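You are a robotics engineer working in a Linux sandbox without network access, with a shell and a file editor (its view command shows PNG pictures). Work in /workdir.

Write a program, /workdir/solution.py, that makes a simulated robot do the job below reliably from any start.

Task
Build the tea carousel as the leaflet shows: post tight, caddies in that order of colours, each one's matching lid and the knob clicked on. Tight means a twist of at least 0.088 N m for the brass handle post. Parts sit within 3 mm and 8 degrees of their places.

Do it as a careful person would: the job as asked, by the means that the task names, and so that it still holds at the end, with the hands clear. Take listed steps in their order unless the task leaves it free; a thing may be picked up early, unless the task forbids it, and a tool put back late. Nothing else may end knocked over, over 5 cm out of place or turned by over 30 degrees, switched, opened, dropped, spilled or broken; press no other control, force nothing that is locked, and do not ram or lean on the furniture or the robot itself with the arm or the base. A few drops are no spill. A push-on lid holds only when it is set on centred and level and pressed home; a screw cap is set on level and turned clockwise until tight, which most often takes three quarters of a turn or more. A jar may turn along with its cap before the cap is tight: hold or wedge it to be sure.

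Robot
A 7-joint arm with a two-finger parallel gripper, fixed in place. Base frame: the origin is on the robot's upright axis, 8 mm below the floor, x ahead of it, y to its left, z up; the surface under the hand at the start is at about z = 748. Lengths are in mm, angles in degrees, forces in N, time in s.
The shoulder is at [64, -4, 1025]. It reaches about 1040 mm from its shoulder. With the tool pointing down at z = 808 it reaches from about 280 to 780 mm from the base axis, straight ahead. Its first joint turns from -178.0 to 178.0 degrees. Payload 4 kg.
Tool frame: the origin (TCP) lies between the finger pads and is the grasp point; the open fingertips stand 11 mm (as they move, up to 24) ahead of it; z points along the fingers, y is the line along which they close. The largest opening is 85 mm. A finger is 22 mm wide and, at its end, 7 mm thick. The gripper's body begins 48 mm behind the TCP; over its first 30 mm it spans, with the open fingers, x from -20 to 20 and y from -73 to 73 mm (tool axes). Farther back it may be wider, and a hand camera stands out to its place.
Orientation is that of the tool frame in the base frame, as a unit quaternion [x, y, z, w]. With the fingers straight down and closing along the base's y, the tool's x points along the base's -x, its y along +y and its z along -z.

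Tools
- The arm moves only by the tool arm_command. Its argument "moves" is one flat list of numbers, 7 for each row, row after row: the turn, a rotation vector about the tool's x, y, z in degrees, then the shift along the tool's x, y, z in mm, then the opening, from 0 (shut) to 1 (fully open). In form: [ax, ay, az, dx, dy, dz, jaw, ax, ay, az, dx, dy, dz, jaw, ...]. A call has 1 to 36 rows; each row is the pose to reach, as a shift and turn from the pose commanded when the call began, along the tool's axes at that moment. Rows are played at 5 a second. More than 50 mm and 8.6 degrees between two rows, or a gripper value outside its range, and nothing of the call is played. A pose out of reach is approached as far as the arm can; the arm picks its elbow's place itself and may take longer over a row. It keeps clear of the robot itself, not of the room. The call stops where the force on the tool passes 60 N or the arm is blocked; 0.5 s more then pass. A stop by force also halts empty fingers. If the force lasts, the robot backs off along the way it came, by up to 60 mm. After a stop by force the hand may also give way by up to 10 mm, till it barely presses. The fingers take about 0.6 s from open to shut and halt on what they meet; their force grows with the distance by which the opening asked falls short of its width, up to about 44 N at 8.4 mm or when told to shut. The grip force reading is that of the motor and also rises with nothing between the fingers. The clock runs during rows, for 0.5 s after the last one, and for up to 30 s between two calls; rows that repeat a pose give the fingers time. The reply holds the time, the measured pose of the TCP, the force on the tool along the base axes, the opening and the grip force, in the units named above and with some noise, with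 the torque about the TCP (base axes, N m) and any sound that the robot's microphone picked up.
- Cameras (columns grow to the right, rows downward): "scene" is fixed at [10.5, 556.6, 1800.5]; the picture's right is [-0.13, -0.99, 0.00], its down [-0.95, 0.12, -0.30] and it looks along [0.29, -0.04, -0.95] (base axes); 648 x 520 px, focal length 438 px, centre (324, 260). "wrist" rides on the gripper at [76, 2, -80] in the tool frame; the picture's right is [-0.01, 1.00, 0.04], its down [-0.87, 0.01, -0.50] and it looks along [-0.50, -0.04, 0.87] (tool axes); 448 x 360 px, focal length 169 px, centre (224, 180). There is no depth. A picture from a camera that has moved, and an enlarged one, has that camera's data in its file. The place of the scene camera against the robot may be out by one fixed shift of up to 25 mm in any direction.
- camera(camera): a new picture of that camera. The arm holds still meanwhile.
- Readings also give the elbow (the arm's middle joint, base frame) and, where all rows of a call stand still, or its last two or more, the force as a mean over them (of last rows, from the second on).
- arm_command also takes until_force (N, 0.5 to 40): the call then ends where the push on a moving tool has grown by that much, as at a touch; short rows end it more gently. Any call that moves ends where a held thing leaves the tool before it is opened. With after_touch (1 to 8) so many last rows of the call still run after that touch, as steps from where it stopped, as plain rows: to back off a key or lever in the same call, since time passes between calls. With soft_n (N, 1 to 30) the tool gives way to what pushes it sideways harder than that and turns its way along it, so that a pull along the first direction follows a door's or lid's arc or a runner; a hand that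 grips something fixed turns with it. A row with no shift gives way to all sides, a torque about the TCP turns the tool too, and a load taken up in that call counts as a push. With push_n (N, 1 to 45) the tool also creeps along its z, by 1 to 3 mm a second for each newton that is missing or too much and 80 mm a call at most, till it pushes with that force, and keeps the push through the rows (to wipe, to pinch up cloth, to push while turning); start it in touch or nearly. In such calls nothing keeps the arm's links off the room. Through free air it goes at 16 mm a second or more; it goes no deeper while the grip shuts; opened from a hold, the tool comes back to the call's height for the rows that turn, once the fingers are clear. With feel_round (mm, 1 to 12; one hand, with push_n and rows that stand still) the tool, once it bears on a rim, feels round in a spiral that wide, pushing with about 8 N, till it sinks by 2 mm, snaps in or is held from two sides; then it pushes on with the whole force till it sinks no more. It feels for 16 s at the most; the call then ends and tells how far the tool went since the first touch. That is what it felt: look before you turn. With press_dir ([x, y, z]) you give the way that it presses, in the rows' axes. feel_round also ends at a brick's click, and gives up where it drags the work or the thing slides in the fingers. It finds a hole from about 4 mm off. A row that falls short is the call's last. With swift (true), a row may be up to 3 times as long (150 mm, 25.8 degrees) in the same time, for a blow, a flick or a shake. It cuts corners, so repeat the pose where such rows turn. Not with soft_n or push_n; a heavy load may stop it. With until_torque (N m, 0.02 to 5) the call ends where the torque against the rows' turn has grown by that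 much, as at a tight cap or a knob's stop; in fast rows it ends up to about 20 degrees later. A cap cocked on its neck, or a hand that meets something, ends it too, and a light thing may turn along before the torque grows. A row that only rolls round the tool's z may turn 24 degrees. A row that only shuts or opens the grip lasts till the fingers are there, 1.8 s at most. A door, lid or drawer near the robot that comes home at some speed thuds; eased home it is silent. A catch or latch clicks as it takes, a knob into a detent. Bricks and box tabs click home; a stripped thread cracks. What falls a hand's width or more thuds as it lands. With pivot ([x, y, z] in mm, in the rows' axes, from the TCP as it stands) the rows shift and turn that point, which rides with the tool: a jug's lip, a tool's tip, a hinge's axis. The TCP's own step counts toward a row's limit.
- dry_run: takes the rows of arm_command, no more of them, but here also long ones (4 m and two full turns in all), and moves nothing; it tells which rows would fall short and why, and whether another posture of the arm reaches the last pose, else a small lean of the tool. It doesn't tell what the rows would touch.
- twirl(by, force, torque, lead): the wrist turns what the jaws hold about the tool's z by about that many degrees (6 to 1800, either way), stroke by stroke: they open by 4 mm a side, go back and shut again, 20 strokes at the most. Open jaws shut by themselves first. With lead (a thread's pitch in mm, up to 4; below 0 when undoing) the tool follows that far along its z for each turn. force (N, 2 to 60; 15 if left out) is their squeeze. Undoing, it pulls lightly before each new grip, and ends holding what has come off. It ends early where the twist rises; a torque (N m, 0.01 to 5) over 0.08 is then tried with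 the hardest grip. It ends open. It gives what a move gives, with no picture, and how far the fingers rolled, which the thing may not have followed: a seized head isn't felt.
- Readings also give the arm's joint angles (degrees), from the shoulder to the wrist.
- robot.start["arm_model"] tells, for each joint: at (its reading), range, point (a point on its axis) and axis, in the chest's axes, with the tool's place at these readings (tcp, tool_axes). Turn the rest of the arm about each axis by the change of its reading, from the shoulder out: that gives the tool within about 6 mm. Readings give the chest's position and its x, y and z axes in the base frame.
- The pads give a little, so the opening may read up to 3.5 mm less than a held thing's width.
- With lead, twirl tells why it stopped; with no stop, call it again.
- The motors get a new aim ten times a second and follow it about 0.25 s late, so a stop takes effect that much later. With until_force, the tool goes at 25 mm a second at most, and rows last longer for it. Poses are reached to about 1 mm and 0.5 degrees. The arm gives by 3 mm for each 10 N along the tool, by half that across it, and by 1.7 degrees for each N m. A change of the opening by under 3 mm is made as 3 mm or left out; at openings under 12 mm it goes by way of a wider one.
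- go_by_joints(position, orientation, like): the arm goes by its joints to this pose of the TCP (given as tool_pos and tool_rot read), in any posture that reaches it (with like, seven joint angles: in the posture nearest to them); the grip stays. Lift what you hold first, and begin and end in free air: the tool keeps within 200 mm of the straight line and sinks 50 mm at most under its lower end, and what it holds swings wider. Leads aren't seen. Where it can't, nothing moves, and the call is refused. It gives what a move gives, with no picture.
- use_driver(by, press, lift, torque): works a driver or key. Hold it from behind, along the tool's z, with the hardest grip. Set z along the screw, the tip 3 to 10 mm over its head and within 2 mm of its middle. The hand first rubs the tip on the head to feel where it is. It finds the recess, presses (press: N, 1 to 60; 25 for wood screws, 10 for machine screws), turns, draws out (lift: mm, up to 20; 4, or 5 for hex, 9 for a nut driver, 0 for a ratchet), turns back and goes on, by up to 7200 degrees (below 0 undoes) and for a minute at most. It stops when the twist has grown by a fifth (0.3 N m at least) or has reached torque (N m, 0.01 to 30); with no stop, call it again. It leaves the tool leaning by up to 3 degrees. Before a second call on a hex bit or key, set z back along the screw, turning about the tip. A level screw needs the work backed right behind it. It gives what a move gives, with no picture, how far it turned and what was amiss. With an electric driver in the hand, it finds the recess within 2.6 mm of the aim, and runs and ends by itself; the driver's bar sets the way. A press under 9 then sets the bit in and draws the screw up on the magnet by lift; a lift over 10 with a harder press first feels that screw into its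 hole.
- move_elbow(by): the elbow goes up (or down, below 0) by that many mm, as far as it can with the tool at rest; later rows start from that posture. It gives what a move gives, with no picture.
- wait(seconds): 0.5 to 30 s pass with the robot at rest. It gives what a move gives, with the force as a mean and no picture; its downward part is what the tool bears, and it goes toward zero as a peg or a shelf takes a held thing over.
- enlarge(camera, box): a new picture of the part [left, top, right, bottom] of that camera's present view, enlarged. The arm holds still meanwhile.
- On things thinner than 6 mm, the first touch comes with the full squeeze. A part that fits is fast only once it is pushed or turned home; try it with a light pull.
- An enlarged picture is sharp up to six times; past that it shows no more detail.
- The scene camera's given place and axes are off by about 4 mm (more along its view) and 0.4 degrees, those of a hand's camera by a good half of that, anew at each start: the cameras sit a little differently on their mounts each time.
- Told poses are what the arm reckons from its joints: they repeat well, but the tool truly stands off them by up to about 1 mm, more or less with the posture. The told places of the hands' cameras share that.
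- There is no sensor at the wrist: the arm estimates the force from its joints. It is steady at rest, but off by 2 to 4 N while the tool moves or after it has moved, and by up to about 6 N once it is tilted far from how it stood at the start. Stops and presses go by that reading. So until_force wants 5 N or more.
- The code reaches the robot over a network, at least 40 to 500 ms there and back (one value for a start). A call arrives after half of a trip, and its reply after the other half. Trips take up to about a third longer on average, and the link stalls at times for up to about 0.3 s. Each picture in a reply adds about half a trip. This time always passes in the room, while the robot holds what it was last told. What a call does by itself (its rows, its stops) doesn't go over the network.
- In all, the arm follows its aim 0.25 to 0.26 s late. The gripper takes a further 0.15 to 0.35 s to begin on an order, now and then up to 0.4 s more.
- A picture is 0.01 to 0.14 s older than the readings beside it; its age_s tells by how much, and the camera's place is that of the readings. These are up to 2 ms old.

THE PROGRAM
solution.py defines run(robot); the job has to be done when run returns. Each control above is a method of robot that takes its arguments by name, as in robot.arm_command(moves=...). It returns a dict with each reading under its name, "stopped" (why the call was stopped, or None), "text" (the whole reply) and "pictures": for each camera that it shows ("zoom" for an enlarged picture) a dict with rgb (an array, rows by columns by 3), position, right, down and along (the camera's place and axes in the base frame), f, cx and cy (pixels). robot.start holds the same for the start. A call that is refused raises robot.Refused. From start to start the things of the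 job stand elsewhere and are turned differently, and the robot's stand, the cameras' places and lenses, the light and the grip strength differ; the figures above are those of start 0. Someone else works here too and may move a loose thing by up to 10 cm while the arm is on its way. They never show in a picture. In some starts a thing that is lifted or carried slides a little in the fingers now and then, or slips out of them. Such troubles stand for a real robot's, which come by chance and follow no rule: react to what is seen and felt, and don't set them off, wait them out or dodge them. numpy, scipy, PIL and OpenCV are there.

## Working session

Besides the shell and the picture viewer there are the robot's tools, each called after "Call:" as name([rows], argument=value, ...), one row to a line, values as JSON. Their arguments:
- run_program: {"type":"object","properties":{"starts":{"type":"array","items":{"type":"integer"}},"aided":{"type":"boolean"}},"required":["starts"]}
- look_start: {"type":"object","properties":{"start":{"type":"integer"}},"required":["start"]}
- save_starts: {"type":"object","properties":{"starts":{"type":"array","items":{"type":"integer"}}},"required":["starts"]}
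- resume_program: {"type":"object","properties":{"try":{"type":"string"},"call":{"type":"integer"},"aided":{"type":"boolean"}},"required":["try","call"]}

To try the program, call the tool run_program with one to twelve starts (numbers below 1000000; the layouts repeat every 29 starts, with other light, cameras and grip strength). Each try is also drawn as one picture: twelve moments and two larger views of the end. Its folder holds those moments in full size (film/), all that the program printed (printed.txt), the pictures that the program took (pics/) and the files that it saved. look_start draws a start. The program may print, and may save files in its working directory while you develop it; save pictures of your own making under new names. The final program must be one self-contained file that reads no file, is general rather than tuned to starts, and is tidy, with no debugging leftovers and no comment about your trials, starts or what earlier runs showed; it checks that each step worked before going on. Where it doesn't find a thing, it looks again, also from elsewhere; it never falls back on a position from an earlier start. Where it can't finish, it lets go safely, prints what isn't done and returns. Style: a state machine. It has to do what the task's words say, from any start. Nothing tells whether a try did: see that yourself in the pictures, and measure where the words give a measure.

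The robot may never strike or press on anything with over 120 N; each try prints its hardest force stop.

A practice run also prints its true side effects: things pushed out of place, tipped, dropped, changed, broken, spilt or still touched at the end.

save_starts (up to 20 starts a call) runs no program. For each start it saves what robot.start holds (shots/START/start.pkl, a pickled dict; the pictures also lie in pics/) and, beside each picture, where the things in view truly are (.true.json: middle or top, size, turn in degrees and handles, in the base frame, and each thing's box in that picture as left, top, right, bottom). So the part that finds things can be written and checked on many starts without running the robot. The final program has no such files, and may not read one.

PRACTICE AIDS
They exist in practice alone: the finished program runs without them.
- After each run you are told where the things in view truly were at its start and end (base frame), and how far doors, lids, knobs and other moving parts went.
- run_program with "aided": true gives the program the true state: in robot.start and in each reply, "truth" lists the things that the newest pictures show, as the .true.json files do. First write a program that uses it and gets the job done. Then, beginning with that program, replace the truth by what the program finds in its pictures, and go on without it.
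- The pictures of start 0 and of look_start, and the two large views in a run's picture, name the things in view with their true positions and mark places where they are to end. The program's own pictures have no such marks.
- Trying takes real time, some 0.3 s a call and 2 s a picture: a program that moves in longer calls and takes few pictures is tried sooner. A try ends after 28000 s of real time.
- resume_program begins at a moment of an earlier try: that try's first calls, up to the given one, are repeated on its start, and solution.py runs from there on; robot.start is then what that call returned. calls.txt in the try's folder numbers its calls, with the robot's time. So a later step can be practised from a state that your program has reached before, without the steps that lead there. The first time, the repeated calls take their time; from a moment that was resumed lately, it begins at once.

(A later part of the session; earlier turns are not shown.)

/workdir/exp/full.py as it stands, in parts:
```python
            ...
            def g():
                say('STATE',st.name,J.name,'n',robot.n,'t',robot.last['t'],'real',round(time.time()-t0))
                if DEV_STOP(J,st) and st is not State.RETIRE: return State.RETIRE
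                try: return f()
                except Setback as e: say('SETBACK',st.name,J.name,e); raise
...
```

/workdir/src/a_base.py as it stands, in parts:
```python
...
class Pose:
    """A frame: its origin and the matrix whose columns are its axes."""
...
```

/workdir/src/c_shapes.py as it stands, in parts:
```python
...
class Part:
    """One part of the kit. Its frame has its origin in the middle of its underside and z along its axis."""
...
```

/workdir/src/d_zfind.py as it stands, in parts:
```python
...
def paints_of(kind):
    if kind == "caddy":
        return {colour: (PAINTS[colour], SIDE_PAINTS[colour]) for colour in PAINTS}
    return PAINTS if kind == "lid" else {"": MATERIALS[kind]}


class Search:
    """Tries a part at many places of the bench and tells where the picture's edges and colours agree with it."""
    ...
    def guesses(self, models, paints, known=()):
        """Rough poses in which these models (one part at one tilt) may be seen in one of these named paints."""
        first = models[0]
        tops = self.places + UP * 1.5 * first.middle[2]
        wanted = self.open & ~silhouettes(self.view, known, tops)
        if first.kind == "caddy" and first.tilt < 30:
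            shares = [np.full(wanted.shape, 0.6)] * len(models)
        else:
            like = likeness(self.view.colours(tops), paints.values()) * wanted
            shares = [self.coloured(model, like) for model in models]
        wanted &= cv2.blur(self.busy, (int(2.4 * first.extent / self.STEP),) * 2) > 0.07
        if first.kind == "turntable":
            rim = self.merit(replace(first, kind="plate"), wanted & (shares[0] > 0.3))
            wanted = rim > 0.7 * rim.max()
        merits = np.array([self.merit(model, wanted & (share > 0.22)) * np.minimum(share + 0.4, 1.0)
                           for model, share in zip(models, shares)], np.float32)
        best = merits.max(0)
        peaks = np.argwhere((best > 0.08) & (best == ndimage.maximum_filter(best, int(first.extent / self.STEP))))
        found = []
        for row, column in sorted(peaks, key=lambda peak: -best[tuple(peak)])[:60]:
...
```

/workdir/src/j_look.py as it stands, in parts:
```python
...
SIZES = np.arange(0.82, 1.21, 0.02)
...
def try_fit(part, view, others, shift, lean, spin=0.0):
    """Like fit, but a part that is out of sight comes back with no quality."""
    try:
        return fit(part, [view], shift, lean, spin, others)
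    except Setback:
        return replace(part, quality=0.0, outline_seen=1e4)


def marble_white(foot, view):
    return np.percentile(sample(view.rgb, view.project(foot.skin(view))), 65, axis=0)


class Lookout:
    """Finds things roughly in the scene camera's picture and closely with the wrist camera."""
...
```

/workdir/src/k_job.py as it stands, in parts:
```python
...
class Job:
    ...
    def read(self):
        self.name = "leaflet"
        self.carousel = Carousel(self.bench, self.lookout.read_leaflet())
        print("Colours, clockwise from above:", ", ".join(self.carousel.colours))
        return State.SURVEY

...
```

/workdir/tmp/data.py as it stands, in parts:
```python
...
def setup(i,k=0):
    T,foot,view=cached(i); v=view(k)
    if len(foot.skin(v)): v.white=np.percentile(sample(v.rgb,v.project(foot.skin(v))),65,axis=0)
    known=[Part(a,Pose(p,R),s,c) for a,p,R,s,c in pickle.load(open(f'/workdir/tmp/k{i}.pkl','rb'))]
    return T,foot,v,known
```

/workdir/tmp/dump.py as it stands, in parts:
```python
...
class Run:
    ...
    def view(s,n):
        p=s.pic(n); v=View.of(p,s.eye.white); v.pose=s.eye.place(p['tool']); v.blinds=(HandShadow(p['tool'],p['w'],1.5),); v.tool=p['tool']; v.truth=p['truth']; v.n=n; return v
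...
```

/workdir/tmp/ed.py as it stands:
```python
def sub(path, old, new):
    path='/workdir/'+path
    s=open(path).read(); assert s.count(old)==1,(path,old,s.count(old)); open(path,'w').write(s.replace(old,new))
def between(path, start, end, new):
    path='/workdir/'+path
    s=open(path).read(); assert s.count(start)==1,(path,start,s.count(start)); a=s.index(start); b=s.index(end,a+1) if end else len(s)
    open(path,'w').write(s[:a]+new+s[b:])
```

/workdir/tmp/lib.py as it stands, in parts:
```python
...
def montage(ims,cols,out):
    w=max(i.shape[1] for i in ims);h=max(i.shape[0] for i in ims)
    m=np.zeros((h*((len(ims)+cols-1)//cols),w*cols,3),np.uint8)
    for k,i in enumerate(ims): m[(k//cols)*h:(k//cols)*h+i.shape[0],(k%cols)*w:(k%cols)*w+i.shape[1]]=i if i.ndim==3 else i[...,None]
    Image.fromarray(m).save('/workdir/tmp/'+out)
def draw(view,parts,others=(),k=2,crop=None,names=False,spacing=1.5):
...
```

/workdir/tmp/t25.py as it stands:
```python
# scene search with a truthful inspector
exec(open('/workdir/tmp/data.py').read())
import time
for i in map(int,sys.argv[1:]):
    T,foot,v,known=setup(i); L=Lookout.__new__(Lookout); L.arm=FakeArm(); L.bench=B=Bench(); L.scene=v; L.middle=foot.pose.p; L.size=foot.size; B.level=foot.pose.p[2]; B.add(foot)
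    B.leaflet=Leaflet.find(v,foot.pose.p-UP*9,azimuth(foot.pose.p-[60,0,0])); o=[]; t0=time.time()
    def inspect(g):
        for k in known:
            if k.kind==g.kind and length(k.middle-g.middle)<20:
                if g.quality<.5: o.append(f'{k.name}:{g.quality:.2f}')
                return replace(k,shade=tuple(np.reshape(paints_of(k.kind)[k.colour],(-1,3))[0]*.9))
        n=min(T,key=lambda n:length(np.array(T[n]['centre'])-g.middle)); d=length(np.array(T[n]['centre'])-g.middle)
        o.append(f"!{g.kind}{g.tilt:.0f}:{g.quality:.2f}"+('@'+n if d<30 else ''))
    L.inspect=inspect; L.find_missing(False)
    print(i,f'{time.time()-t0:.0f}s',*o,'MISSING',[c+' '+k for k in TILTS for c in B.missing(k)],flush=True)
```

Call:
run_program(starts=[0,2,3,5,7,8,9,10,11,12,15], aided=true)

```text
start 0: the program ran to its end; ended at 1894 s after 822 calls; force stops 0; side effects: none; picture: runs/016_start0/film.png
truly, at the start (base frame, mm): marble carousel foot middle [368.0, 583.0, 797.0], turned -176.0 degrees; steel bearing middle [19.0, 633.0, 761.0], turned 129.0 degrees; wooden turntable middle [153.0, 723.0, 778.0], turned 165.0 degrees; red tea caddy middle [671.0, 335.0, 776.0], turned -25.0 degrees; yellow tea caddy middle [258.0, 384.0, 785.0], turned 28.0 degrees; green tea caddy middle [482.0, 267.0, 785.0], turned 81.0 degrees; blue tea caddy middle [536.0, 324.0, 785.0], turned -169.0 degrees; white tea caddy middle [445.0, 149.0, 776.0], turned -165.0 degrees; black tea caddy middle [494.0, 522.0, 785.0], turned 54.0 degrees; brass handle post middle [72.0, 581.0, 768.0], turned 57.0 degrees; wooden knob middle [146.0, 520.0, 771.0], turned 82.0 degrees; red caddy lid middle [403.0, 326.0, 764.0], turned -16.0 degrees; yellow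 caddy lid middle [175.0, 433.0, 764.0], turned 35.0 degrees; green caddy lid middle [284.0, 307.0, 764.0], turned 60.0 degrees; blue caddy lid middle [417.0, 465.0, 764.0], turned 115.0 degrees; white caddy lid middle [327.0, 300.0, 764.0], turned 21.0 degrees
truly, at the end (base frame, mm): wooden turntable middle [371.0, 585.0, 804.0], turned -145.0 degrees; red tea caddy middle [424.0, 560.0, 819.0], turned 149.0 degrees; yellow tea caddy middle [418.0, 618.0, 819.0], turned -153.0 degrees; green tea caddy middle [366.0, 643.0, 819.0], turned 146.0 degrees; blue tea caddy middle [317.0, 609.0, 819.0], turned -167.0 degrees; white tea caddy middle [322.0, 552.0, 819.0], turned -137.0 degrees; black tea caddy middle [376.0, 527.0, 819.0], turned 136.0 degrees; brass handle post middle [370.0, 585.0, 863.0], turned -2.0 degrees; wooden knob middle [370.0, 585.0, 906.0], turned 31.0 degrees; red caddy lid middle [424.0, 560.0, 845.0], turned 98.0 degrees; yellow caddy lid middle [418.0, 618.0, 845.0], turned -166.0 degrees; green caddy lid middle [366.0, 643.0, 845.0], turned 28.0 degrees; blue caddy lid middle [317.0, 609.0, 845.0], turned 169.0 degrees; white caddy lid middle [322.0, 552.0, 845.0], turned 14.0 degrees; black caddy lid middle [376.0, 527.0, 845.0], turned -141.0 degrees; tea carousel board middle [288.0, 522.0, 752.0], turned -46.0 degrees
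Colours, clockwise from above: green, yellow, red, black, white, blue
Setback in PICK (post): stopped in row 6: the held thing left the tool; the commanded pose is now the measured one
Setback in PICK (post): the fingers met something beside the post
Setback in PICK (post): the fingers met something beside the post
The post took a twist of 0.37 N m.
The carousel is built.

start 2: the program ran to its end; ended at 1623 s after 698 calls; force stops 0; side effects: none; picture: runs/016_start2/film.png
truly, at the start (base frame, mm): marble carousel foot middle [299.0, 637.0, 782.0], turned -89.0 degrees; steel bearing middle [-17.0, 707.0, 745.0], turned -137.0 degrees; wooden turntable middle [162.0, 757.0, 762.0], turned 124.0 degrees; blue tea caddy middle [504.0, 465.0, 769.0], turned -20.0 degrees; yellow tea caddy middle [385.0, 471.0, 769.0], turned 25.0 degrees; green tea caddy middle [468.0, 213.0, 761.0], turned 104.0 degrees; red tea caddy middle [603.0, 361.0, 761.0], turned 62.0 degrees; white tea caddy middle [256.0, 403.0, 769.0], turned -178.0 degrees; black tea caddy middle [103.0, 610.0, 769.0], turned -167.0 degrees; brass handle post middle [88.0, 546.0, 751.0], turned 79.0 degrees; wooden knob middle [-4.0, 651.0, 756.0], turned -75.0 degrees; blue caddy lid middle [291.0, 460.0, 749.0], turned 157.0 degrees; yellow caddy lid middle [297.0, 336.0, 749.0], turned 146.0 degrees; green caddy lid middle [359.0, 260.0, 749.0], turned 165.0 degrees; red caddy lid middle [416.0, 330.0, 749.0], turned -147.0 degrees; white caddy lid middle [329.0, 419.0, 749.0], turned -17.0 degrees
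truly, at the end (base frame, mm): wooden turntable middle [301.0, 640.0, 788.0], turned -7.0 degrees; blue tea caddy middle [359.0, 632.0, 803.0], turned 1.0 degrees; yellow tea caddy middle [337.0, 687.0, 803.0], turned 105.0 degrees; green tea caddy middle [279.0, 694.0, 803.0], turned 119.0 degrees; red tea caddy middle [243.0, 647.0, 803.0], turned -44.0 degrees; white tea caddy middle [266.0, 594.0, 803.0], turned 75.0 degrees; black tea caddy middle [323.0, 586.0, 803.0], turned -59.0 degrees; brass handle post middle [300.0, 640.0, 848.0], turned 29.0 degrees; wooden knob middle [300.0, 640.0, 891.0], turned 58.0 degrees; blue caddy lid middle [359.0, 632.0, 830.0], turned -14.0 degrees; yellow caddy lid middle [337.0, 687.0, 830.0], turned 154.0 degrees; green caddy lid middle [279.0, 694.0, 830.0], turned -20.0 degrees; red caddy lid middle [243.0, 647.0, 830.0], turned 73.0 degrees; white caddy lid middle [266.0, 594.0, 830.0], turned 37.0 degrees; black caddy lid middle [323.0, 586.0, 830.0], turned 65.0 degrees; tea carousel board middle [250.0, 584.0, 737.0], turned -50.0 degrees
Colours, clockwise from above: green, yellow, blue, black, white, red
The post took a twist of 0.39 N m.
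Setback in MOUNT (red caddy): stopped in row 9: the held thing left the tool; the commanded pose is now the measured one
The carousel is built.

start 3: the program ran to its end; ended at 1801 s after 710 calls; force stops 0; side effects: none; picture: runs/016_start3/film.png
truly, at the start (base frame, mm): marble carousel foot middle [265.0, 613.0, 781.0], turned -44.0 degrees; steel bearing middle [-38.0, 764.0, 744.0], turned -101.0 degrees; wooden turntable middle [153.0, 792.0, 761.0], turned -61.0 degrees; red tea caddy middle [556.0, 461.0, 769.0], turned -148.0 degrees; yellow tea caddy middle [354.0, 413.0, 769.0], turned -157.0 degrees; green tea caddy middle [460.0, 658.0, 764.0], turned -90.0 degrees; blue tea caddy middle [504.0, 507.0, 769.0], turned 161.0 degrees; white tea caddy middle [394.0, 207.0, 760.0], turned 119.0 degrees; black tea caddy middle [439.0, 461.0, 769.0], turned -50.0 degrees; brass handle post middle [94.0, 600.0, 751.0], turned 158.0 degrees; wooden knob middle [388.0, 544.0, 755.0], turned 84.0 degrees; red caddy lid middle [292.0, 475.0, 747.0], turned -143.0 degrees; yellow caddy lid middle [147.0, 517.0, 747.0], turned -31.0 degrees; green caddy lid middle [537.0, 315.0, 739.0], turned 69.0 degrees; blue caddy lid middle [364.0, 258.0, 747.0], turned -165.0 degrees; white caddy lid middle [439.0, 261.0, 739.0], turned -39.0 degrees
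truly, at the end (base frame, mm): wooden turntable middle [268.0, 614.0, 788.0], turned -83.0 degrees; red tea caddy middle [323.0, 590.0, 803.0], turned 30.0 degrees; yellow tea caddy middle [317.0, 649.0, 803.0], turned -76.0 degrees; green tea caddy middle [262.0, 673.0, 803.0], turned 178.0 degrees; blue tea caddy middle [214.0, 638.0, 803.0], turned -150.0 degrees; white tea caddy middle [221.0, 578.0, 803.0], turned -165.0 degrees; black tea caddy middle [276.0, 555.0, 803.0], turned 120.0 degrees; brass handle post middle [267.0, 614.0, 848.0], turned 70.0 degrees; wooden knob middle [267.0, 614.0, 892.0], turned 19.0 degrees; red caddy lid middle [323.0, 590.0, 830.0], turned -73.0 degrees; yellow caddy lid middle [317.0, 649.0, 830.0], turned 160.0 degrees; green caddy lid middle [262.0, 673.0, 830.0], turned 109.0 degrees; blue caddy lid middle [214.0, 638.0, 830.0], turned 52.0 degrees; white caddy lid middle [221.0, 578.0, 830.0], turned 1.0 degrees; black caddy lid middle [276.0, 555.0, 830.0], turned 59.0 degrees; tea carousel board middle [261.0, 602.0, 736.0], turned -51.0 degrees
Colours, clockwise from above: green, yellow, red, black, white, blue
The post took a twist of 0.76 N m.
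The carousel is built.

start 5: the program ran to its end; ended at 1511 s after 677 calls; force stops 0; side effects: none; picture: runs/016_start5/film.png
truly, at the start (base frame, mm): marble carousel foot middle [348.0, 578.0, 790.0], turned -180.0 degrees; steel bearing middle [-18.0, 654.0, 754.0], turned -159.0 degrees; wooden turntable middle [151.0, 712.0, 770.0], turned 136.0 degrees; green tea caddy middle [597.0, 297.0, 769.0], turned -100.0 degrees; yellow tea caddy middle [598.0, 429.0, 778.0], turned 59.0 degrees; red tea caddy middle [514.0, 484.0, 778.0], turned 114.0 degrees; blue tea caddy middle [415.0, 340.0, 778.0], turned 101.0 degrees; white tea caddy middle [435.0, 490.0, 778.0], turned 0.0 degrees; black tea caddy middle [652.0, 368.0, 769.0], turned -44.0 degrees; brass handle post middle [88.0, 561.0, 761.0], turned -2.0 degrees; wooden knob middle [107.0, 469.0, 764.0], turned -54.0 degrees; green caddy lid middle [411.0, 213.0, 757.0], turned -119.0 degrees; yellow caddy lid middle [312.0, 285.0, 757.0], turned 177.0 degrees; red caddy lid middle [378.0, 406.0, 757.0], turned 146.0 degrees; blue caddy lid middle [218.0, 391.0, 757.0], turned 91.0 degrees; white caddy lid middle [524.0, 211.0, 748.0], turned -11.0 degrees
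truly, at the end (base frame, mm): wooden turntable middle [349.0, 576.0, 796.0], turned 88.0 degrees; green tea caddy middle [399.0, 544.0, 811.0], turned 110.0 degrees; yellow tea caddy middle [401.0, 602.0, 811.0], turned -55.0 degrees; red tea caddy middle [352.0, 633.0, 811.0], turned 63.0 degrees; blue tea caddy middle [301.0, 607.0, 811.0], turned 124.0 degrees; white tea caddy middle [298.0, 549.0, 811.0], turned -129.0 degrees; black tea caddy middle [347.0, 518.0, 811.0], turned 110.0 degrees; brass handle post middle [348.0, 576.0, 855.0], turned 56.0 degrees; wooden knob middle [348.0, 576.0, 898.0], turned -90.0 degrees; green caddy lid middle [399.0, 544.0, 837.0], turned 152.0 degrees; yellow caddy lid middle [401.0, 602.0, 837.0], turned 43.0 degrees; red caddy lid middle [352.0, 633.0, 837.0], turned 55.0 degrees; blue caddy lid middle [301.0, 607.0, 837.0], turned -105.0 degrees; white caddy lid middle [298.0, 549.0, 837.0], turned -141.0 degrees; black caddy lid middle [347.0, 518.0, 837.0], turned 117.0 degrees; tea carousel board middle [264.0, 519.0, 745.0], turned -42.0 degrees
Colours, clockwise from above: red, yellow, green, black, white, blue
The post took a twist of 0.42 N m.
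The carousel is built.

start 7: the program ran to its end; ended at 1596 s after 684 calls; force stops 0; side effects: none; picture: runs/016_start7/film.png
truly, at the start (base frame, mm): marble carousel foot middle [213.0, 552.0, 792.0], turned -27.0 degrees; steel bearing middle [-117.0, 649.0, 751.0], turned 111.0 degrees; wooden turntable middle [74.0, 686.0, 771.0], turned 9.0 degrees; red tea caddy middle [378.0, 615.0, 762.0], turned -41.0 degrees; yellow tea caddy middle [297.0, 444.0, 779.0], turned 142.0 degrees; green tea caddy middle [281.0, 628.0, 779.0], turned -131.0 degrees; blue tea caddy middle [484.0, 281.0, 770.0], turned -24.0 degrees; white tea caddy middle [562.0, 334.0, 770.0], turned -127.0 degrees; black tea caddy middle [434.0, 491.0, 779.0], turned 57.0 degrees; brass handle post middle [152.0, 432.0, 761.0], turned 91.0 degrees; wooden knob middle [39.0, 543.0, 765.0], turned 31.0 degrees; red caddy lid middle [228.0, 324.0, 757.0], turned -180.0 degrees; yellow caddy lid middle [248.0, 409.0, 757.0], turned 103.0 degrees; green caddy lid middle [419.0, 178.0, 748.0], turned -142.0 degrees; blue caddy lid middle [361.0, 411.0, 757.0], turned -55.0 degrees; white caddy lid middle [544.0, 438.0, 756.0], turned 50.0 degrees
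truly, at the end (base frame, mm): wooden turntable middle [214.0, 556.0, 798.0], turned -108.0 degrees; red tea caddy middle [274.0, 569.0, 814.0], turned 64.0 degrees; yellow tea caddy middle [233.0, 615.0, 814.0], turned -131.0 degrees; green tea caddy middle [173.0, 601.0, 814.0], turned -89.0 degrees; blue tea caddy middle [154.0, 543.0, 814.0], turned -176.0 degrees; white tea caddy middle [195.0, 499.0, 814.0], turned -99.0 degrees; black tea caddy middle [255.0, 511.0, 814.0], turned -6.0 degrees; brass handle post middle [213.0, 556.0, 861.0], turned 84.0 degrees; wooden knob middle [213.0, 556.0, 905.0], turned -94.0 degrees; red caddy lid middle [274.0, 569.0, 842.0], turned 59.0 degrees; yellow caddy lid middle [233.0, 615.0, 842.0], turned -153.0 degrees; green caddy lid middle [173.0, 601.0, 842.0], turned -69.0 degrees; blue caddy lid middle [154.0, 543.0, 842.0], turned 110.0 degrees; white caddy lid middle [195.0, 499.0, 842.0], turned 32.0 degrees; black caddy lid middle [255.0, 511.0, 842.0], turned 80.0 degrees; tea carousel board middle [212.0, 518.0, 745.0], turned -41.0 degrees
Colours, clockwise from above: green, yellow, red, black, white, blue
The post took a twist of 0.36 N m.
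The carousel is built.

start 8: the program ran to its end; ended at 1107 s after 488 calls; force stops 0; side effects: none; picture: runs/016_start8/film.png
truly, at the start (base frame, mm): marble carousel foot middle [404.0, 528.0, 792.0], turned -67.0 degrees; steel bearing middle [124.0, 699.0, 753.0], turned 127.0 degrees; wooden turntable middle [282.0, 732.0, 771.0], turned -65.0 degrees; green tea caddy middle [524.0, 566.0, 779.0], turned 177.0 degrees; yellow tea caddy middle [460.0, 434.0, 779.0], turned -17.0 degrees; red tea caddy middle [693.0, 473.0, 762.0], turned 128.0 degrees; blue tea caddy middle [538.0, 120.0, 770.0], turned 169.0 degrees; white tea caddy middle [769.0, 289.0, 762.0], turned 40.0 degrees; black tea caddy middle [579.0, 353.0, 779.0], turned 98.0 degrees; brass handle post middle [340.0, 451.0, 761.0], turned -47.0 degrees; wooden knob middle [169.0, 626.0, 764.0], turned 50.0 degrees; green caddy lid middle [396.0, 281.0, 757.0], turned -166.0 degrees; yellow caddy lid middle [572.0, 468.0, 757.0], turned 176.0 degrees; red caddy lid middle [467.0, 172.0, 757.0], turned -166.0 degrees; blue caddy lid middle [339.0, 354.0, 757.0], turned -149.0 degrees; white caddy lid middle [644.0, 256.0, 755.0], turned -43.0 degrees
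truly, at the end (base frame, mm): wooden turntable middle [406.0, 529.0, 799.0], turned 41.0 degrees; green tea caddy middle [525.0, 566.0, 779.0], turned 177.0 degrees; yellow tea caddy middle [229.0, 544.0, 779.0], turned -48.0 degrees; red tea caddy middle [487.0, 723.0, 762.0], turned 34.0 degrees; blue tea caddy middle [538.0, 120.0, 770.0], turned 169.0 degrees; white tea caddy middle [769.0, 289.0, 762.0], turned 40.0 degrees; black tea caddy middle [579.0, 353.0, 779.0], turned 98.0 degrees; brass handle post middle [407.0, 529.0, 863.0], turned 10.0 degrees; wooden knob middle [407.0, 529.0, 909.0], turned 46.0 degrees; green caddy lid middle [396.0, 282.0, 757.0], turned -166.0 degrees; yellow caddy lid middle [573.0, 469.0, 757.0], turned 176.0 degrees; red caddy lid middle [467.0, 172.0, 757.0], turned -166.0 degrees; blue caddy lid middle [339.0, 355.0, 757.0], turned -149.0 degrees; white caddy lid middle [644.0, 256.0, 754.0], turned -43.0 degrees; black caddy lid middle [491.0, 336.0, 757.0], turned -143.0 degrees
Colours, clockwise from above: red, yellow, green, black, white, blue
The post took a twist of 0.40 N m.
Setback in PICK (red caddy): the arm fell short of its aim
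Setback in PUT_ASIDE (red caddy): stopped in row 5: the held thing left the tool; the commanded pose is now the measured one
Setback in PUT_ASIDE (red caddy): stopped in row 18: the held thing left the tool; the commanded pose is now the measured one
Setback in PICK (red caddy): there is no way to grip the red caddy
Setback in PICK (red caddy): there is no way to grip the red caddy
Setback in PICK (red caddy): there is no way to grip the red caddy
Setback in PICK (red caddy): there is no way to grip the red caddy
Not done: red caddy, yellow caddy, green caddy, black caddy, white caddy, blue caddy, red lid, yellow lid, green lid, black lid, white lid, blue lid

start 9: the program ran to its end; ended at 1613 s after 669 calls; force stops 0; side effects: none; picture: runs/016_start9/film.png
truly, at the start (base frame, mm): marble carousel foot middle [264.0, 577.0, 787.0], turned -120.0 degrees; steel bearing middle [-19.0, 743.0, 750.0], turned 94.0 degrees; wooden turntable middle [165.0, 810.0, 767.0], turned 91.0 degrees; red tea caddy middle [440.0, 243.0, 766.0], turned 54.0 degrees; yellow tea caddy middle [388.0, 508.0, 774.0], turned -169.0 degrees; green tea caddy middle [474.0, 618.0, 770.0], turned -39.0 degrees; blue tea caddy middle [623.0, 411.0, 766.0], turned 43.0 degrees; white tea caddy middle [280.0, 469.0, 774.0], turned -67.0 degrees; black tea caddy middle [376.0, 685.0, 774.0], turned 75.0 degrees; brass handle post middle [94.0, 638.0, 757.0], turned 134.0 degrees; wooden knob middle [100.0, 571.0, 761.0], turned 104.0 degrees; red caddy lid middle [371.0, 275.0, 753.0], turned 171.0 degrees; yellow caddy lid middle [354.0, 436.0, 753.0], turned 122.0 degrees; green caddy lid middle [406.0, 344.0, 753.0], turned -64.0 degrees; blue caddy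 lid middle [229.0, 434.0, 753.0], turned -44.0 degrees; white caddy lid middle [152.0, 532.0, 753.0], turned -95.0 degrees
truly, at the end (base frame, mm): wooden turntable middle [266.0, 579.0, 794.0], turned 140.0 degrees; red tea caddy middle [311.0, 540.0, 809.0], turned -19.0 degrees; yellow tea caddy middle [322.0, 598.0, 809.0], turned 177.0 degrees; green tea caddy middle [277.0, 636.0, 809.0], turned -134.0 degrees; blue tea caddy middle [221.0, 617.0, 809.0], turned 17.0 degrees; white tea caddy middle [210.0, 559.0, 809.0], turned -109.0 degrees; black tea caddy middle [255.0, 520.0, 809.0], turned 118.0 degrees; brass handle post middle [265.0, 579.0, 854.0], turned -35.0 degrees; wooden knob middle [265.0, 579.0, 897.0], turned 14.0 degrees; red caddy lid middle [311.0, 540.0, 835.0], turned -17.0 degrees; yellow caddy lid middle [322.0, 598.0, 835.0], turned 38.0 degrees; green caddy lid middle [277.0, 636.0, 835.0], turned 18.0 degrees; blue caddy lid middle [221.0, 617.0, 835.0], turned -23.0 degrees; white caddy lid middle [210.0, 559.0, 835.0], turned -121.0 degrees; black caddy lid middle [255.0, 520.0, 835.0], turned 137.0 degrees; tea carousel board middle [251.0, 607.0, 742.0], turned -47.0 degrees
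Colours, clockwise from above: green, yellow, red, black, white, blue
The post took a twist of 0.29 N m.
The carousel is built.

start 10: the program ran to its end; ended at 327 s after 149 calls; force stops 0; side effects: none; picture: runs/016_start10/film.png
truly, at the start (base frame, mm): marble carousel foot middle [315.0, 593.0, 797.0], turned -50.0 degrees; steel bearing middle [6.0, 703.0, 761.0], turned 31.0 degrees; wooden turntable middle [182.0, 746.0, 777.0], turned 8.0 degrees; blue tea caddy middle [361.0, 348.0, 785.0], turned 30.0 degrees; yellow tea caddy middle [372.0, 745.0, 781.0], turned 50.0 degrees; red tea caddy middle [428.0, 512.0, 785.0], turned 26.0 degrees; green tea caddy middle [597.0, 318.0, 776.0], turned -45.0 degrees; white tea caddy middle [577.0, 385.0, 785.0], turned -132.0 degrees; black tea caddy middle [461.0, 586.0, 785.0], turned 39.0 degrees; brass handle post middle [37.0, 640.0, 767.0], turned 174.0 degrees; wooden knob middle [243.0, 457.0, 771.0], turned 91.0 degrees; blue caddy lid middle [449.0, 210.0, 760.0], turned 141.0 degrees; yellow caddy lid middle [352.0, 452.0, 764.0], turned -78.0 degrees; red caddy lid middle [523.0, 567.0, 762.0], turned -39.0 degrees; green caddy lid middle [176.0, 526.0, 764.0], turned 99.0 degrees; white caddy lid middle [684.0, 385.0, 755.0], turned 76.0 degrees
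truly, at the end (base frame, mm): marble carousel foot middle [315.0, 593.0, 797.0], turned -50.0 degrees; steel bearing middle [6.0, 703.0, 761.0], turned 31.0 degrees; wooden turntable middle [182.0, 746.0, 777.0], turned 8.0 degrees; blue tea caddy middle [361.0, 348.0, 785.0], turned 30.0 degrees; yellow tea caddy middle [372.0, 745.0, 781.0], turned 50.0 degrees; red tea caddy middle [428.0, 512.0, 785.0], turned 26.0 degrees; green tea caddy middle [597.0, 318.0, 776.0], turned -45.0 degrees; white tea caddy middle [577.0, 385.0, 785.0], turned -132.0 degrees; black tea caddy middle [461.0, 586.0, 785.0], turned 39.0 degrees; brass handle post middle [37.0, 640.0, 767.0], turned 174.0 degrees; wooden knob middle [243.0, 457.0, 771.0], turned 91.0 degrees; yellow caddy lid middle [352.0, 452.0, 764.0], turned -78.0 degrees; red caddy lid middle [523.0, 567.0, 762.0], turned -39.0 degrees; green caddy lid middle [176.0, 526.0, 764.0], turned 99.0 degrees; white caddy lid middle [684.0, 385.0, 755.0], turned 76.0 degrees; tea carousel board middle [309.0, 566.0, 752.0], turned -47.0 degrees
Setback in MEASURE (foot): the foot is not where it was seen
Setback in MEASURE (foot): the foot is not where it was seen
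Setback in MEASURE (foot): the foot is not where it was seen
Setback in MEASURE (foot): the foot is not where it was seen
Setback in MEASURE (foot): the foot is not where it was seen
Setback in MEASURE (foot): the foot is not where it was seen
Setback in MEASURE (foot): the foot is not where it was seen
Not done: the whole carousel

start 11: the program ran to its end; ended at 1722 s after 666 calls; force stops 0; side effects: none; picture: runs/016_start11/film.png
truly, at the start (base frame, mm): marble carousel foot middle [401.0, 514.0, 781.0], turned -58.0 degrees; steel bearing middle [66.0, 692.0, 744.0], turned -67.0 degrees; wooden turntable middle [267.0, 727.0, 761.0], turned -134.0 degrees; red tea caddy middle [526.0, 658.0, 752.0], turned 131.0 degrees; yellow tea caddy middle [577.0, 442.0, 769.0], turned 23.0 degrees; green tea caddy middle [481.0, 425.0, 769.0], turned 133.0 degrees; blue tea caddy middle [703.0, 268.0, 760.0], turned 47.0 degrees; white tea caddy middle [595.0, 350.0, 769.0], turned -8.0 degrees; black tea caddy middle [263.0, 432.0, 769.0], turned -72.0 degrees; brass handle post middle [203.0, 607.0, 751.0], turned -152.0 degrees; wooden knob middle [121.0, 561.0, 746.0], turned -18.0 degrees; red caddy lid middle [597.0, 237.0, 748.0], turned 176.0 degrees; yellow caddy lid middle [476.0, 179.0, 748.0], turned 166.0 degrees; green caddy lid middle [543.0, 290.0, 748.0], turned -25.0 degrees; blue caddy lid middle [352.0, 272.0, 744.0], turned 77.0 degrees; white caddy lid middle [227.0, 505.0, 748.0], turned -5.0 degrees
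truly, at the end (base frame, mm): wooden turntable middle [401.0, 515.0, 788.0], turned -55.0 degrees; red tea caddy middle [435.0, 466.0, 803.0], turned -156.0 degrees; yellow tea caddy middle [460.0, 519.0, 803.0], turned -93.0 degrees; green tea caddy middle [427.0, 568.0, 803.0], turned -137.0 degrees; blue tea caddy middle [368.0, 563.0, 803.0], turned -98.0 degrees; white tea caddy middle [343.0, 510.0, 803.0], turned 57.0 degrees; black tea caddy middle [376.0, 461.0, 803.0], turned 41.0 degrees; brass handle post middle [401.0, 516.0, 848.0], turned 101.0 degrees; wooden knob middle [401.0, 516.0, 891.0], turned -148.0 degrees; red caddy lid middle [435.0, 466.0, 830.0], turned 121.0 degrees; yellow caddy lid middle [460.0, 519.0, 830.0], turned 158.0 degrees; green caddy lid middle [427.0, 568.0, 830.0], turned 57.0 degrees; blue caddy lid middle [368.0, 563.0, 830.0], turned -143.0 degrees; white caddy lid middle [343.0, 510.0, 830.0], turned 13.0 degrees; black caddy lid middle [376.0, 461.0, 830.0], turned 79.0 degrees; tea carousel board middle [379.0, 509.0, 736.0], turned -52.0 degrees
Colours, clockwise from above: green, yellow, red, black, white, blue
The post took a twist of 0.51 N m.
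The carousel is built.

start 12: the program ran to its end; ended at 1302 s after 641 calls; force stops 0; side effects: none; picture: runs/016_start12/film.png
truly, at the start (base frame, mm): marble carousel foot middle [291.0, 530.0, 787.0], turned -63.0 degrees; steel bearing middle [-1.0, 624.0, 747.0], turned -69.0 degrees; wooden turntable middle [191.0, 692.0, 765.0], turned 43.0 degrees; green tea caddy middle [509.0, 168.0, 765.0], turned 60.0 degrees; yellow tea caddy middle [555.0, 418.0, 773.0], turned 118.0 degrees; red tea caddy middle [490.0, 481.0, 773.0], turned -62.0 degrees; blue tea caddy middle [601.0, 336.0, 773.0], turned -94.0 degrees; white tea caddy middle [158.0, 503.0, 773.0], turned -64.0 degrees; black tea caddy middle [214.0, 349.0, 769.0], turned 110.0 degrees; brass handle post middle [206.0, 447.0, 754.0], turned 165.0 degrees; wooden knob middle [76.0, 539.0, 758.0], turned -31.0 degrees; green caddy lid middle [404.0, 311.0, 750.0], turned -121.0 degrees; yellow caddy lid middle [395.0, 199.0, 750.0], turned -161.0 degrees; red caddy lid middle [375.0, 388.0, 750.0], turned -33.0 degrees; blue caddy lid middle [310.0, 293.0, 750.0], turned -104.0 degrees; white caddy lid middle [505.0, 298.0, 750.0], turned 76.0 degrees
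truly, at the end (base frame, mm): wooden turntable middle [282.0, 532.0, 794.0], turned -172.0 degrees; green tea caddy middle [345.0, 542.0, 810.0], turned 129.0 degrees; yellow tea caddy middle [306.0, 591.0, 810.0], turned 38.0 degrees; red tea caddy middle [242.0, 582.0, 810.0], turned 165.0 degrees; blue tea caddy middle [219.0, 522.0, 810.0], turned -10.0 degrees; white tea caddy middle [259.0, 473.0, 810.0], turned 121.0 degrees; black tea caddy middle [321.0, 482.0, 810.0], turned -31.0 degrees; brass handle post middle [281.0, 532.0, 859.0], turned 51.0 degrees; wooden knob middle [281.0, 532.0, 905.0], turned 27.0 degrees; green caddy lid middle [345.0, 542.0, 839.0], turned -101.0 degrees; yellow caddy lid middle [306.0, 591.0, 839.0], turned -107.0 degrees; red caddy lid middle [242.0, 582.0, 839.0], turned 127.0 degrees; blue caddy lid middle [219.0, 522.0, 839.0], turned 147.0 degrees; white caddy lid middle [259.0, 473.0, 839.0], turned 127.0 degrees; black caddy lid middle [321.0, 482.0, 839.0], turned -18.0 degrees; tea carousel board middle [294.0, 515.0, 738.0], turned -46.0 degrees
Colours, clockwise from above: red, yellow, green, black, white, blue
The post took a twist of 0.49 N m.
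The carousel is built.

start 15: the program ran to its end; ended at 396 s after 149 calls; force stops 0; side effects: none; picture: runs/016_start15/film.png
truly, at the start (base frame, mm): marble carousel foot middle [287.0, 666.0, 796.0], turned -51.0 degrees; steel bearing middle [23.0, 714.0, 754.0], turned -82.0 degrees; wooden turntable middle [151.0, 806.0, 774.0], turned -8.0 degrees; blue tea caddy middle [396.0, 454.0, 782.0], turned -139.0 degrees; yellow tea caddy middle [535.0, 336.0, 774.0], turned -137.0 degrees; red tea caddy middle [375.0, 583.0, 782.0], turned -94.0 degrees; green tea caddy middle [491.0, 263.0, 774.0], turned 77.0 degrees; white tea caddy middle [475.0, 619.0, 782.0], turned 72.0 degrees; black tea caddy middle [104.0, 536.0, 779.0], turned 18.0 degrees; brass handle post middle [186.0, 534.0, 763.0], turned 52.0 degrees; wooden knob middle [-19.0, 668.0, 767.0], turned -29.0 degrees; blue caddy lid middle [462.0, 385.0, 758.0], turned -6.0 degrees; yellow caddy lid middle [399.0, 319.0, 758.0], turned -59.0 degrees; red caddy lid middle [522.0, 506.0, 758.0], turned -21.0 degrees; green caddy lid middle [260.0, 486.0, 758.0], turned 50.0 degrees; white caddy lid middle [630.0, 420.0, 750.0], turned 135.0 degrees
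truly, at the end (base frame, mm): marble carousel foot middle [287.0, 666.0, 796.0], turned -51.0 degrees; steel bearing middle [23.0, 714.0, 754.0], turned -82.0 degrees; wooden turntable middle [151.0, 806.0, 774.0], turned -8.0 degrees; blue tea caddy middle [396.0, 454.0, 782.0], turned -139.0 degrees; yellow tea caddy middle [535.0, 336.0, 774.0], turned -137.0 degrees; red tea caddy middle [375.0, 583.0, 782.0], turned -94.0 degrees; green tea caddy middle [491.0, 263.0, 774.0], turned 77.0 degrees; white tea caddy middle [475.0, 619.0, 782.0], turned 72.0 degrees; black tea caddy middle [104.0, 536.0, 779.0], turned 18.0 degrees; brass handle post middle [186.0, 534.0, 763.0], turned 52.0 degrees; wooden knob middle [-19.0, 668.0, 767.0], turned -29.0 degrees; blue caddy lid middle [462.0, 385.0, 758.0], turned -6.0 degrees; yellow caddy lid middle [399.0, 319.0, 758.0], turned -59.0 degrees; red caddy lid middle [522.0, 506.0, 758.0], turned -21.0 degrees; green caddy lid middle [260.0, 486.0, 758.0], turned 50.0 degrees; white caddy lid middle [630.0, 420.0, 750.0], turned 135.0 degrees
Setback in MEASURE (foot): the foot is not where it was seen
Setback in MEASURE (foot): the foot is not where it was seen
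Setback in MEASURE (foot): the foot is not where it was seen
Setback in MEASURE (foot): the foot is not where it was seen
Setback in MEASURE (foot): the foot is not where it was seen
Setback in MEASURE (foot): the foot is not where it was seen
Setback in MEASURE (foot): the foot is not where it was seen
Not done: the whole carousel
```

```bash
cd /workdir; cat tmp/dump.py; tmp/calls 016_start10 1 45 150; ls runs/016_start10/pics | head -40
```

```text
exec(open('/workdir/tmp/lib.py').read())
np.set_printoptions(linewidth=200,suppress=True)
def P_(t): return t and Part(t[0],Pose(t[1],t[2]),t[3],t[4],t[5])
class Run:
    def __init__(s,name):
        s.d=d=f'/workdir/runs/{name}'; s.meta=json.load(open(d+'/meta.json')); s.dump=pickle.load(open(d+'/dump.pkl','rb'))
        fs=[f for f in sorted(glob.glob(d+'/pics/*.png'),key=lambda f:int(os.path.basename(f).split('_')[0])) if not os.path.basename(f).startswith('000')]
        s.files=dict(zip(map(int,s.meta),fs[-len(s.meta):]))
        p=s.pic(1); e=s.eye=HandCamera.__new__(HandCamera); e.plain=View.of(p); tool=p['tool']; e.told=Pose(tool.inward(e.plain.pose.p),tool.R.T@e.plain.pose.R)
        e.error=s.dump[0]['error'] if s.dump else np.zeros(6); e.white=s.dump[0]['white'] if s.dump else None
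    def pic(s,n):
        m=s.meta[str(n)]; p=load_pic(s.files[n]); p.update(tool=Pose(np.array(m['pos']),Rotation.from_quat(m['rot']).as_matrix()),w=m['w'],truth={t['name']:t for t in m['truth'] or []}); return p
    def view(s,n):
        p=s.pic(n); v=View.of(p,s.eye.white); v.pose=s.eye.place(p['tool']); v.blinds=(HandShadow(p['tool'],p['w'],1.5),); v.tool=p['tool']; v.truth=p['truth']; v.n=n; return v
    def lookout(s,r):
        L=Lookout.__new__(Lookout); L.bench=Bench(); L.bench.level=r['level']; L.eye=s.eye
        for t in r['bench']: L.bench.add(P_(t))
        return L
    def show(s,ns,cols,k=1,kind=None,lines=True):
        ims=[]
        for n in ns:
            v=s.view(n); ps=[P_(r['res'] or r['guess']) for r in s.dump if r['n']==n and kind in(None,r['guess'][0])]
            im=draw(v,ps if lines else [],ps,k,spacing=2); cv2.putText(im,str(n),(4,16),0,.6,(0,255,0),2); ims.append(im)
        montage(ims,cols,'a.png')
if __name__=='__main__' and sys.argv[0].endswith('dump.py'):
    Run(sys.argv[1]).show([int(a) for a in sys.argv[3:]],abs(int(sys.argv[2])),lines=int(sys.argv[2])>0)
1 camera {camera: wrist}
2 m22} t 5.1 p [324.2,-106.9,1093.0] F [0.66,-1.67,0.17] Mz 0.04 w 85.0 0.2 q [-61,-3,-36,100,-2,82,94] 
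3 camera {camera: scene}
13 m9} t 9.0 p [321.7,111.3,1093.3] F [1.46,-2.66,-0.1] Mz 0.11 w 85.0 0.2 q [-33,-4,-50,100,-3,82,96] 
14 m12} t 31.1 p [259.4,466.2,1011.1] F [0.19,-3.06,-0.62] Mz 0.17 w 85.0 0.2 q [37,40,-58,74,33,83,64] 
16 m8} t 34.6 p [391.2,534.8,898.0] F [0.79,-2.72,0.9] Mz -0.08 w 85.0 0.1 q [29,70,-62,42,27,88,91] 
18 m17} t 39.1 p [297.3,551.4,1099.7] F [1.42,-1.8,-1.19] Mz 0.14 w 85.0 0.0 q [48,34,-38,58,23,79,-13] 
20 m4} t 40.9 p [297.4,551.4,1099.6] F [2.1,-2.61,-1.17] Mz 0.15 w 85.0 0.1 q [48,34,-38,58,23,79,-13] 
21 m3} t 42.1 p [297.4,551.4,1099.5] F [2.1,-2.63,-1.16] Mz 0.17 w 85.0 0.1 q [48,34,-38,58,23,79,-13] 
22 m6} t 43.9 p [297.2,551.3,1125.3] F [0.58,-1.25,-1.64] Mz 0.18 w 85.0 0.0 q [49,34,-38,53,23,84,-12] 
23 m23} t 49.4 p [324.2,-107.3,1093.0] F [0.66,-2.62,-0.16] Mz -0.02 w 85.0 0.1 q [-34,-4,-11,101,-1,82,92] 
24 camera {camera: scene}
34 m9} t 52.9 p [322.7,111.5,1093.8] F [0.97,-2.37,0.33] Mz 0.14 w 85.0 0.0 q [-12,-4,-32,100,-2,82,93] 
35 m12} t 75.0 p [260.4,466.2,1011.0] F [-0.13,-2.84,-0.29] Mz 0.04 w 85.0 0.2 q [40,37,-49,74,27,81,68] 
37 m8} t 78.9 p [390.6,534.7,896.9] F [-0.15,-3.95,1.17] Mz -0.55 w 85.0 0.0 q [30,68,-54,42,18,87,95] 
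39 m17} t 83.6 p [296.3,553.1,1099.8] F [0.42,-2.62,-0.6] Mz 0.07 w 85.0 0.0 q [52,32,-29,58,18,78,-10] 
41 m4} t 85.4 p [296.3,553.1,1099.6] F [0.32,-2.57,-0.67] Mz 0.07 w 85.0 0.0 q [52,32,-29,58,18,78,-10] 
42 m3} t 86.5 p [296.3,553.1,1099.6] F [0.34,-2.56,-0.7] Mz 0.08 w 85.0 0.1 q [52,32,-29,58,18,78,-10] 
43 m6} t 88.3 p [296.1,552.8,1124.4] F [-0.15,-2.03,0.87] Mz 0.15 w 85.0 0.0 q [53,32,-29,53,18,83,-9] 
44 m23} t 93.7 p [321.0,-106.8,1093.7] F [0.73,-1.37,-0.34] Mz 0.05 w 85.0 0.1 q [-23,-4,0,102,0,82,90] 
45 camera {camera: scene}
000_scene.json
000_scene.png
000_wrist.json
000_wrist.png
001_wrist.json
001_wrist.png
004_scene.json
004_scene.png
005_zoom.json
005_zoom.png
006_zoom.json
006_zoom.png
007_zoom.json
007_zoom.png
008_zoom.json
008_zoom.png
009_zoom.json
009_zoom.png
010_zoom.json
010_zoom.png
011_zoom.json
011_zoom.png
012_zoom.json
012_zoom.png
013_zoom.json
013_zoom.png
017_zoom.json
017_zoom.png
019_zoom.json
019_zoom.png
022_zoom.json
022_zoom.png
028_scene.json
028_scene.png
029_zoom.json
029_zoom.png
030_zoom.json
030_zoom.png
031_zoom.json
031_zoom.png
```

```bash
cd /workdir && export OMP_NUM_THREADS=1; tmp/calls 016_start15 13 22 100; cat > tmp/t28.py <<'E'
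exec(open('/workdir/tmp/dump.py').read())
ims=[]
for name,c in (('016_start10',[315,593,748.]),('016_start15',[287,666,748.])):
    R=Run(name); L=Lookout.__new__(Lookout)
    for n in (15,17,19):
        v=R.view(n); foot=Part('foot',Pose(np.array(c),np.eye(3)),1.0); v.white=marble_white(foot,v)
        S=Search(v,np.array(c),25)
        models=[Part('foot',Pose(np.zeros(3),np.eye(3)),s) for s in SIZES]
        gs=S.guesses(models,paints_of('foot'))[:3]; fs=[try_fit(g,v,(),(2,2,4),.5) for g in gs]
        print(name,n,v.white.round(),round(v.grain,4),[(g.pose.p.round().tolist(),round(g.size,2),round(g.quality,2),round(f.quality,2)) for g,f in zip(gs,fs)], cv2.blur(S.busy,(100,100)).max())
        ims.append(draw(v,fs[:1],k=1))
montage(ims,3,'a.png')
E
python3 tmp/t28.py
```

```text
13 m9} t 12.1 p [322.5,114.4,1092.3] F [-0.29,0.85,0.03] Mz 0.06 w 85.1 0.0 q [39,-4,14,102,1,82,89]
14 m13} t 39.5 p [231.4,534.4,1003.0] F [0.44,2.03,0.27] Mz 0.04 w 85.1 0.0 q [70,37,-4,62,3,81,88] 
16 m8} t 43.9 p [363.5,611.1,894.9] F [-0.5,0.61,-0.11] Mz 0.11 w 85.1 0.0 q [50,75,-14,10,-15,103,1
18 m17} t 48.9 p [268.0,620.0,1094.7] F [1.16,1.89,-1.44] Mz -0.01 w 85.1 0.1 q [76,38,12,45,-8,82,4
20 m4} t 51.1 p [268.0,620.0,1094.6] F [1.38,1.72,-1.51] Mz 0.0 w 85.1 0.1 q [76,38,12,45,-8,82,4] 
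21 m3} t 52.4 p [268.0,619.9,1094.6] F [1.4,1.73,-1.49] Mz -0.01 w 85.1 0.1 q [76,38,12,45,-8,82,4] 
22 m6} t 54.4 p [267.8,620.0,1119.8] F [-0.69,1.36,-1.82] Mz -0.14 w 85.1 0.0 q [75,39,12,38,-8,88,3
016_start10 15 [170. 172. 163.] 0.0148 [([316.0, 594.0, 748.0], np.float64(0.9), 0.28, 0.22)] 0.0693932
016_start10 17 [175. 176. 166.] 0.013 [([318.0, 600.0, 748.0], np.float64(0.98), 0.79, 0.6)] 0.10719755
016_start10 19 [170. 172. 162.] 0.013 [([314.0, 600.0, 748.0], np.float64(0.82), 0.15, 0.09)] 0.06958922
016_start15 15 [167. 158. 160.] 0.0152 [([290.0, 675.0, 748.0], np.float64(1.1), 0.63, 0.52)] 0.079581335
016_start15 17 [163. 153. 155.] 0.0124 [([288.0, 673.0, 748.0], np.float64(1.12), 0.68, 0.53)] 0.10391697
016_start15 19 [149. 140. 141.] 0.0134 [([290.0, 669.0, 748.0], np.float64(1.12), 0.3, 0.47)] 0.07427358
```

View /workdir/tmp/a.png

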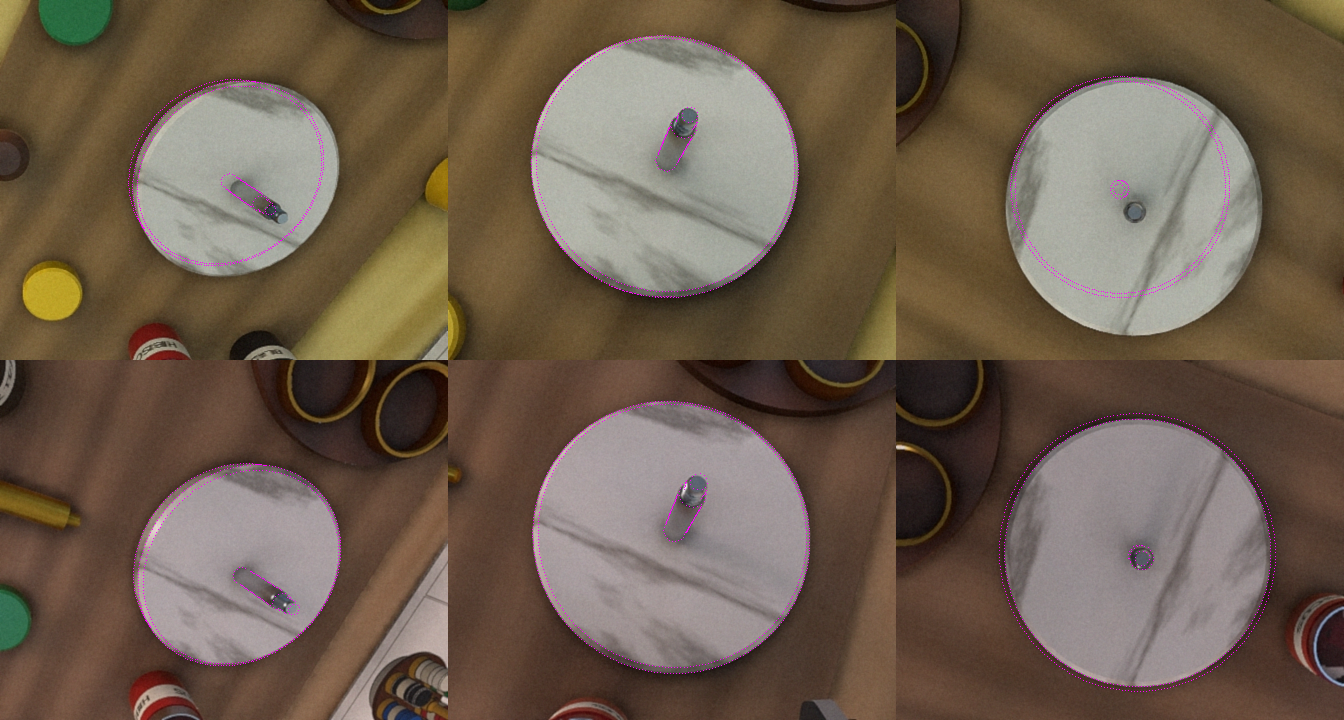

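```bash
cd /workdir && export OMP_NUM_THREADS=1; cat > tmp/e.py <<'E'
exec(open('/workdir/tmp/ed.py').read())
sub('src/d_zfind.py','''            shares = [np.full(wanted.shape, 0.6)] * len(models)
''','''            wanted &= cv2.blur(self.busy, (int(2.4 * first.extent / self.STEP),) * 2) > 0.06
            shares = [np.full(wanted.shape, 0.6)] * len(models)
''')
sub('src/d_zfind.py','''        wanted &= cv2.blur(self.busy, (int(2.4 * first.extent / self.STEP),) * 2) > 0.07
''','')
E
python3 tmp/e.py; python3 tmp/t28.py; cat > tmp/t29.py <<'E'
exec(open('/workdir/tmp/data.py').read())
for i in map(int,sys.argv[1:]):
    T,foot,v,known=setup(i); S=Search(v,foot.pose.p,560); b=cv2.blur(S.busy,(44,44))
    o=[round(float(b[tuple(((k.middle-S.places[0,0])[1::-1]/2).astype(int))]),2) for k in known if k.kind=='caddy']
    print(i,o,(b[S.open]>.06).mean().round(2),(b[S.open]>.07).mean().round(2))
E
tmp/par tmp/t29.py; tmp/par tmp/t25.py | cut -c1-200
```

```text
016_start10 15 [170. 172. 163.] 0.0148 [([326.0, 602.0, 748.0], np.float64(0.98), 0.67, 0.51)] 0.0693932
016_start10 17 [175. 176. 166.] 0.013 [([318.0, 600.0, 748.0], np.float64(0.98), 0.79, 0.6)] 0.10719755
016_start10 19 [170. 172. 162.] 0.013 [([320.0, 586.0, 748.0], np.float64(0.98), 0.8, 0.65)] 0.06958922
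016_start15 15 [167. 158. 160.] 0.0152 [([290.0, 675.0, 748.0], np.float64(1.1), 0.63, 0.52)] 0.079581335
016_start15 17 [163. 153. 155.] 0.0124 [([288.0, 673.0, 748.0], np.float64(1.12), 0.68, 0.53)] 0.10391697
016_start15 19 [149. 140. 141.] 0.0134 [([292.0, 665.0, 748.0], np.float64(1.1), 0.7, 0.63)] 0.07427358
0 [0.18, 0.22, 0.19, 0.24, 0.23] 0.82 0.78
1 [0.24, 0.19, 0.23, 0.23, 0.21, 0.25] 0.86 0.83
2 [0.3, 0.35, 0.29, 0.26, 0.35, 0.33] 0.9 0.88
3 [0.24, 0.34, 0.24, 0.27, 0.34, 0.32] 0.96 0.92
4 [0.26, 0.18, 0.29, 0.24, 0.26, 0.24] 0.83 0.79
5 [0.16, 0.18, 0.17, 0.17, 0.19, 0.16] 0.79 0.74
6 [0.23, 0.28, 0.24, 0.23, 0.27, 0.23] 0.87 0.85
7 [0.31, 0.25, 0.28, 0.31, 0.28, 0.31] 0.88 0.85
8 [0.27, 0.26, 0.26, 0.27, 0.23, 0.24] 0.89 0.86
9 [0.23, 0.2, 0.22, 0.27, 0.22, 0.24] 0.84 0.81
10 [0.2, 0.18, 0.21, 0.19, 0.2, 0.21] 0.81 0.78
11 [0.2, 0.21, 0.18, 0.21, 0.2, 0.24] 0.86 0.82
12 [0.22, 0.27, 0.26, 0.26, 0.25, 0.22] 0.9 0.86
15 [0.24, 0.29, 0.27, 0.26, 0.28, 0.26] 0.89 0.86
0 22s !caddy0:0.59@red caddy !caddy0:0.55 post:0.32 !caddy18:0.36@red caddy MISSING ['red caddy']
1 8s red lid:0.47 post:0.28 MISSING []
2 8s post:0.40 MISSING []
3 24s !caddy0:0.73 !caddy0:0.61@blue lid post:0.34 MISSING []
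4 9s post:0.35 !lid17:0.35@red lid MISSING ['red lid']
5 8s post:0.33 MISSING []
6 8s post:0.29 MISSING []
7 18s !caddy0:0.58@blue lid !caddy0:0.58@red lid post:0.49 MISSING []
8 51s !caddy0:0.64@green lid !caddy0:0.54@blue lid !caddy0:0.51 post:0.34 !caddy18:0.46@white caddy !caddy18:0.41 !caddy18:0.38@red caddy MISSING []
9 9s post:0.39 MISSING []
10 8s !caddy0:0.60@green lid yellow caddy:0.47 post:0.34 MISSING []
11 20s !caddy0:0.60@blue lid !caddy0:0.57@green lid yellow lid:0.49 post:0.23 !caddy18:0.38 MISSING []
12 8s post:0.48 MISSING []
15 8s post:0.38 MISSING []
```

```bash
cd /workdir && tmp/say 016_start8 | awk '/STATE (CHOOSE|PICK) (knob|red caddy)/{f=1} f' | tail -n +18 | cut -c1-170 | head -120
```

```text
(no output)
```

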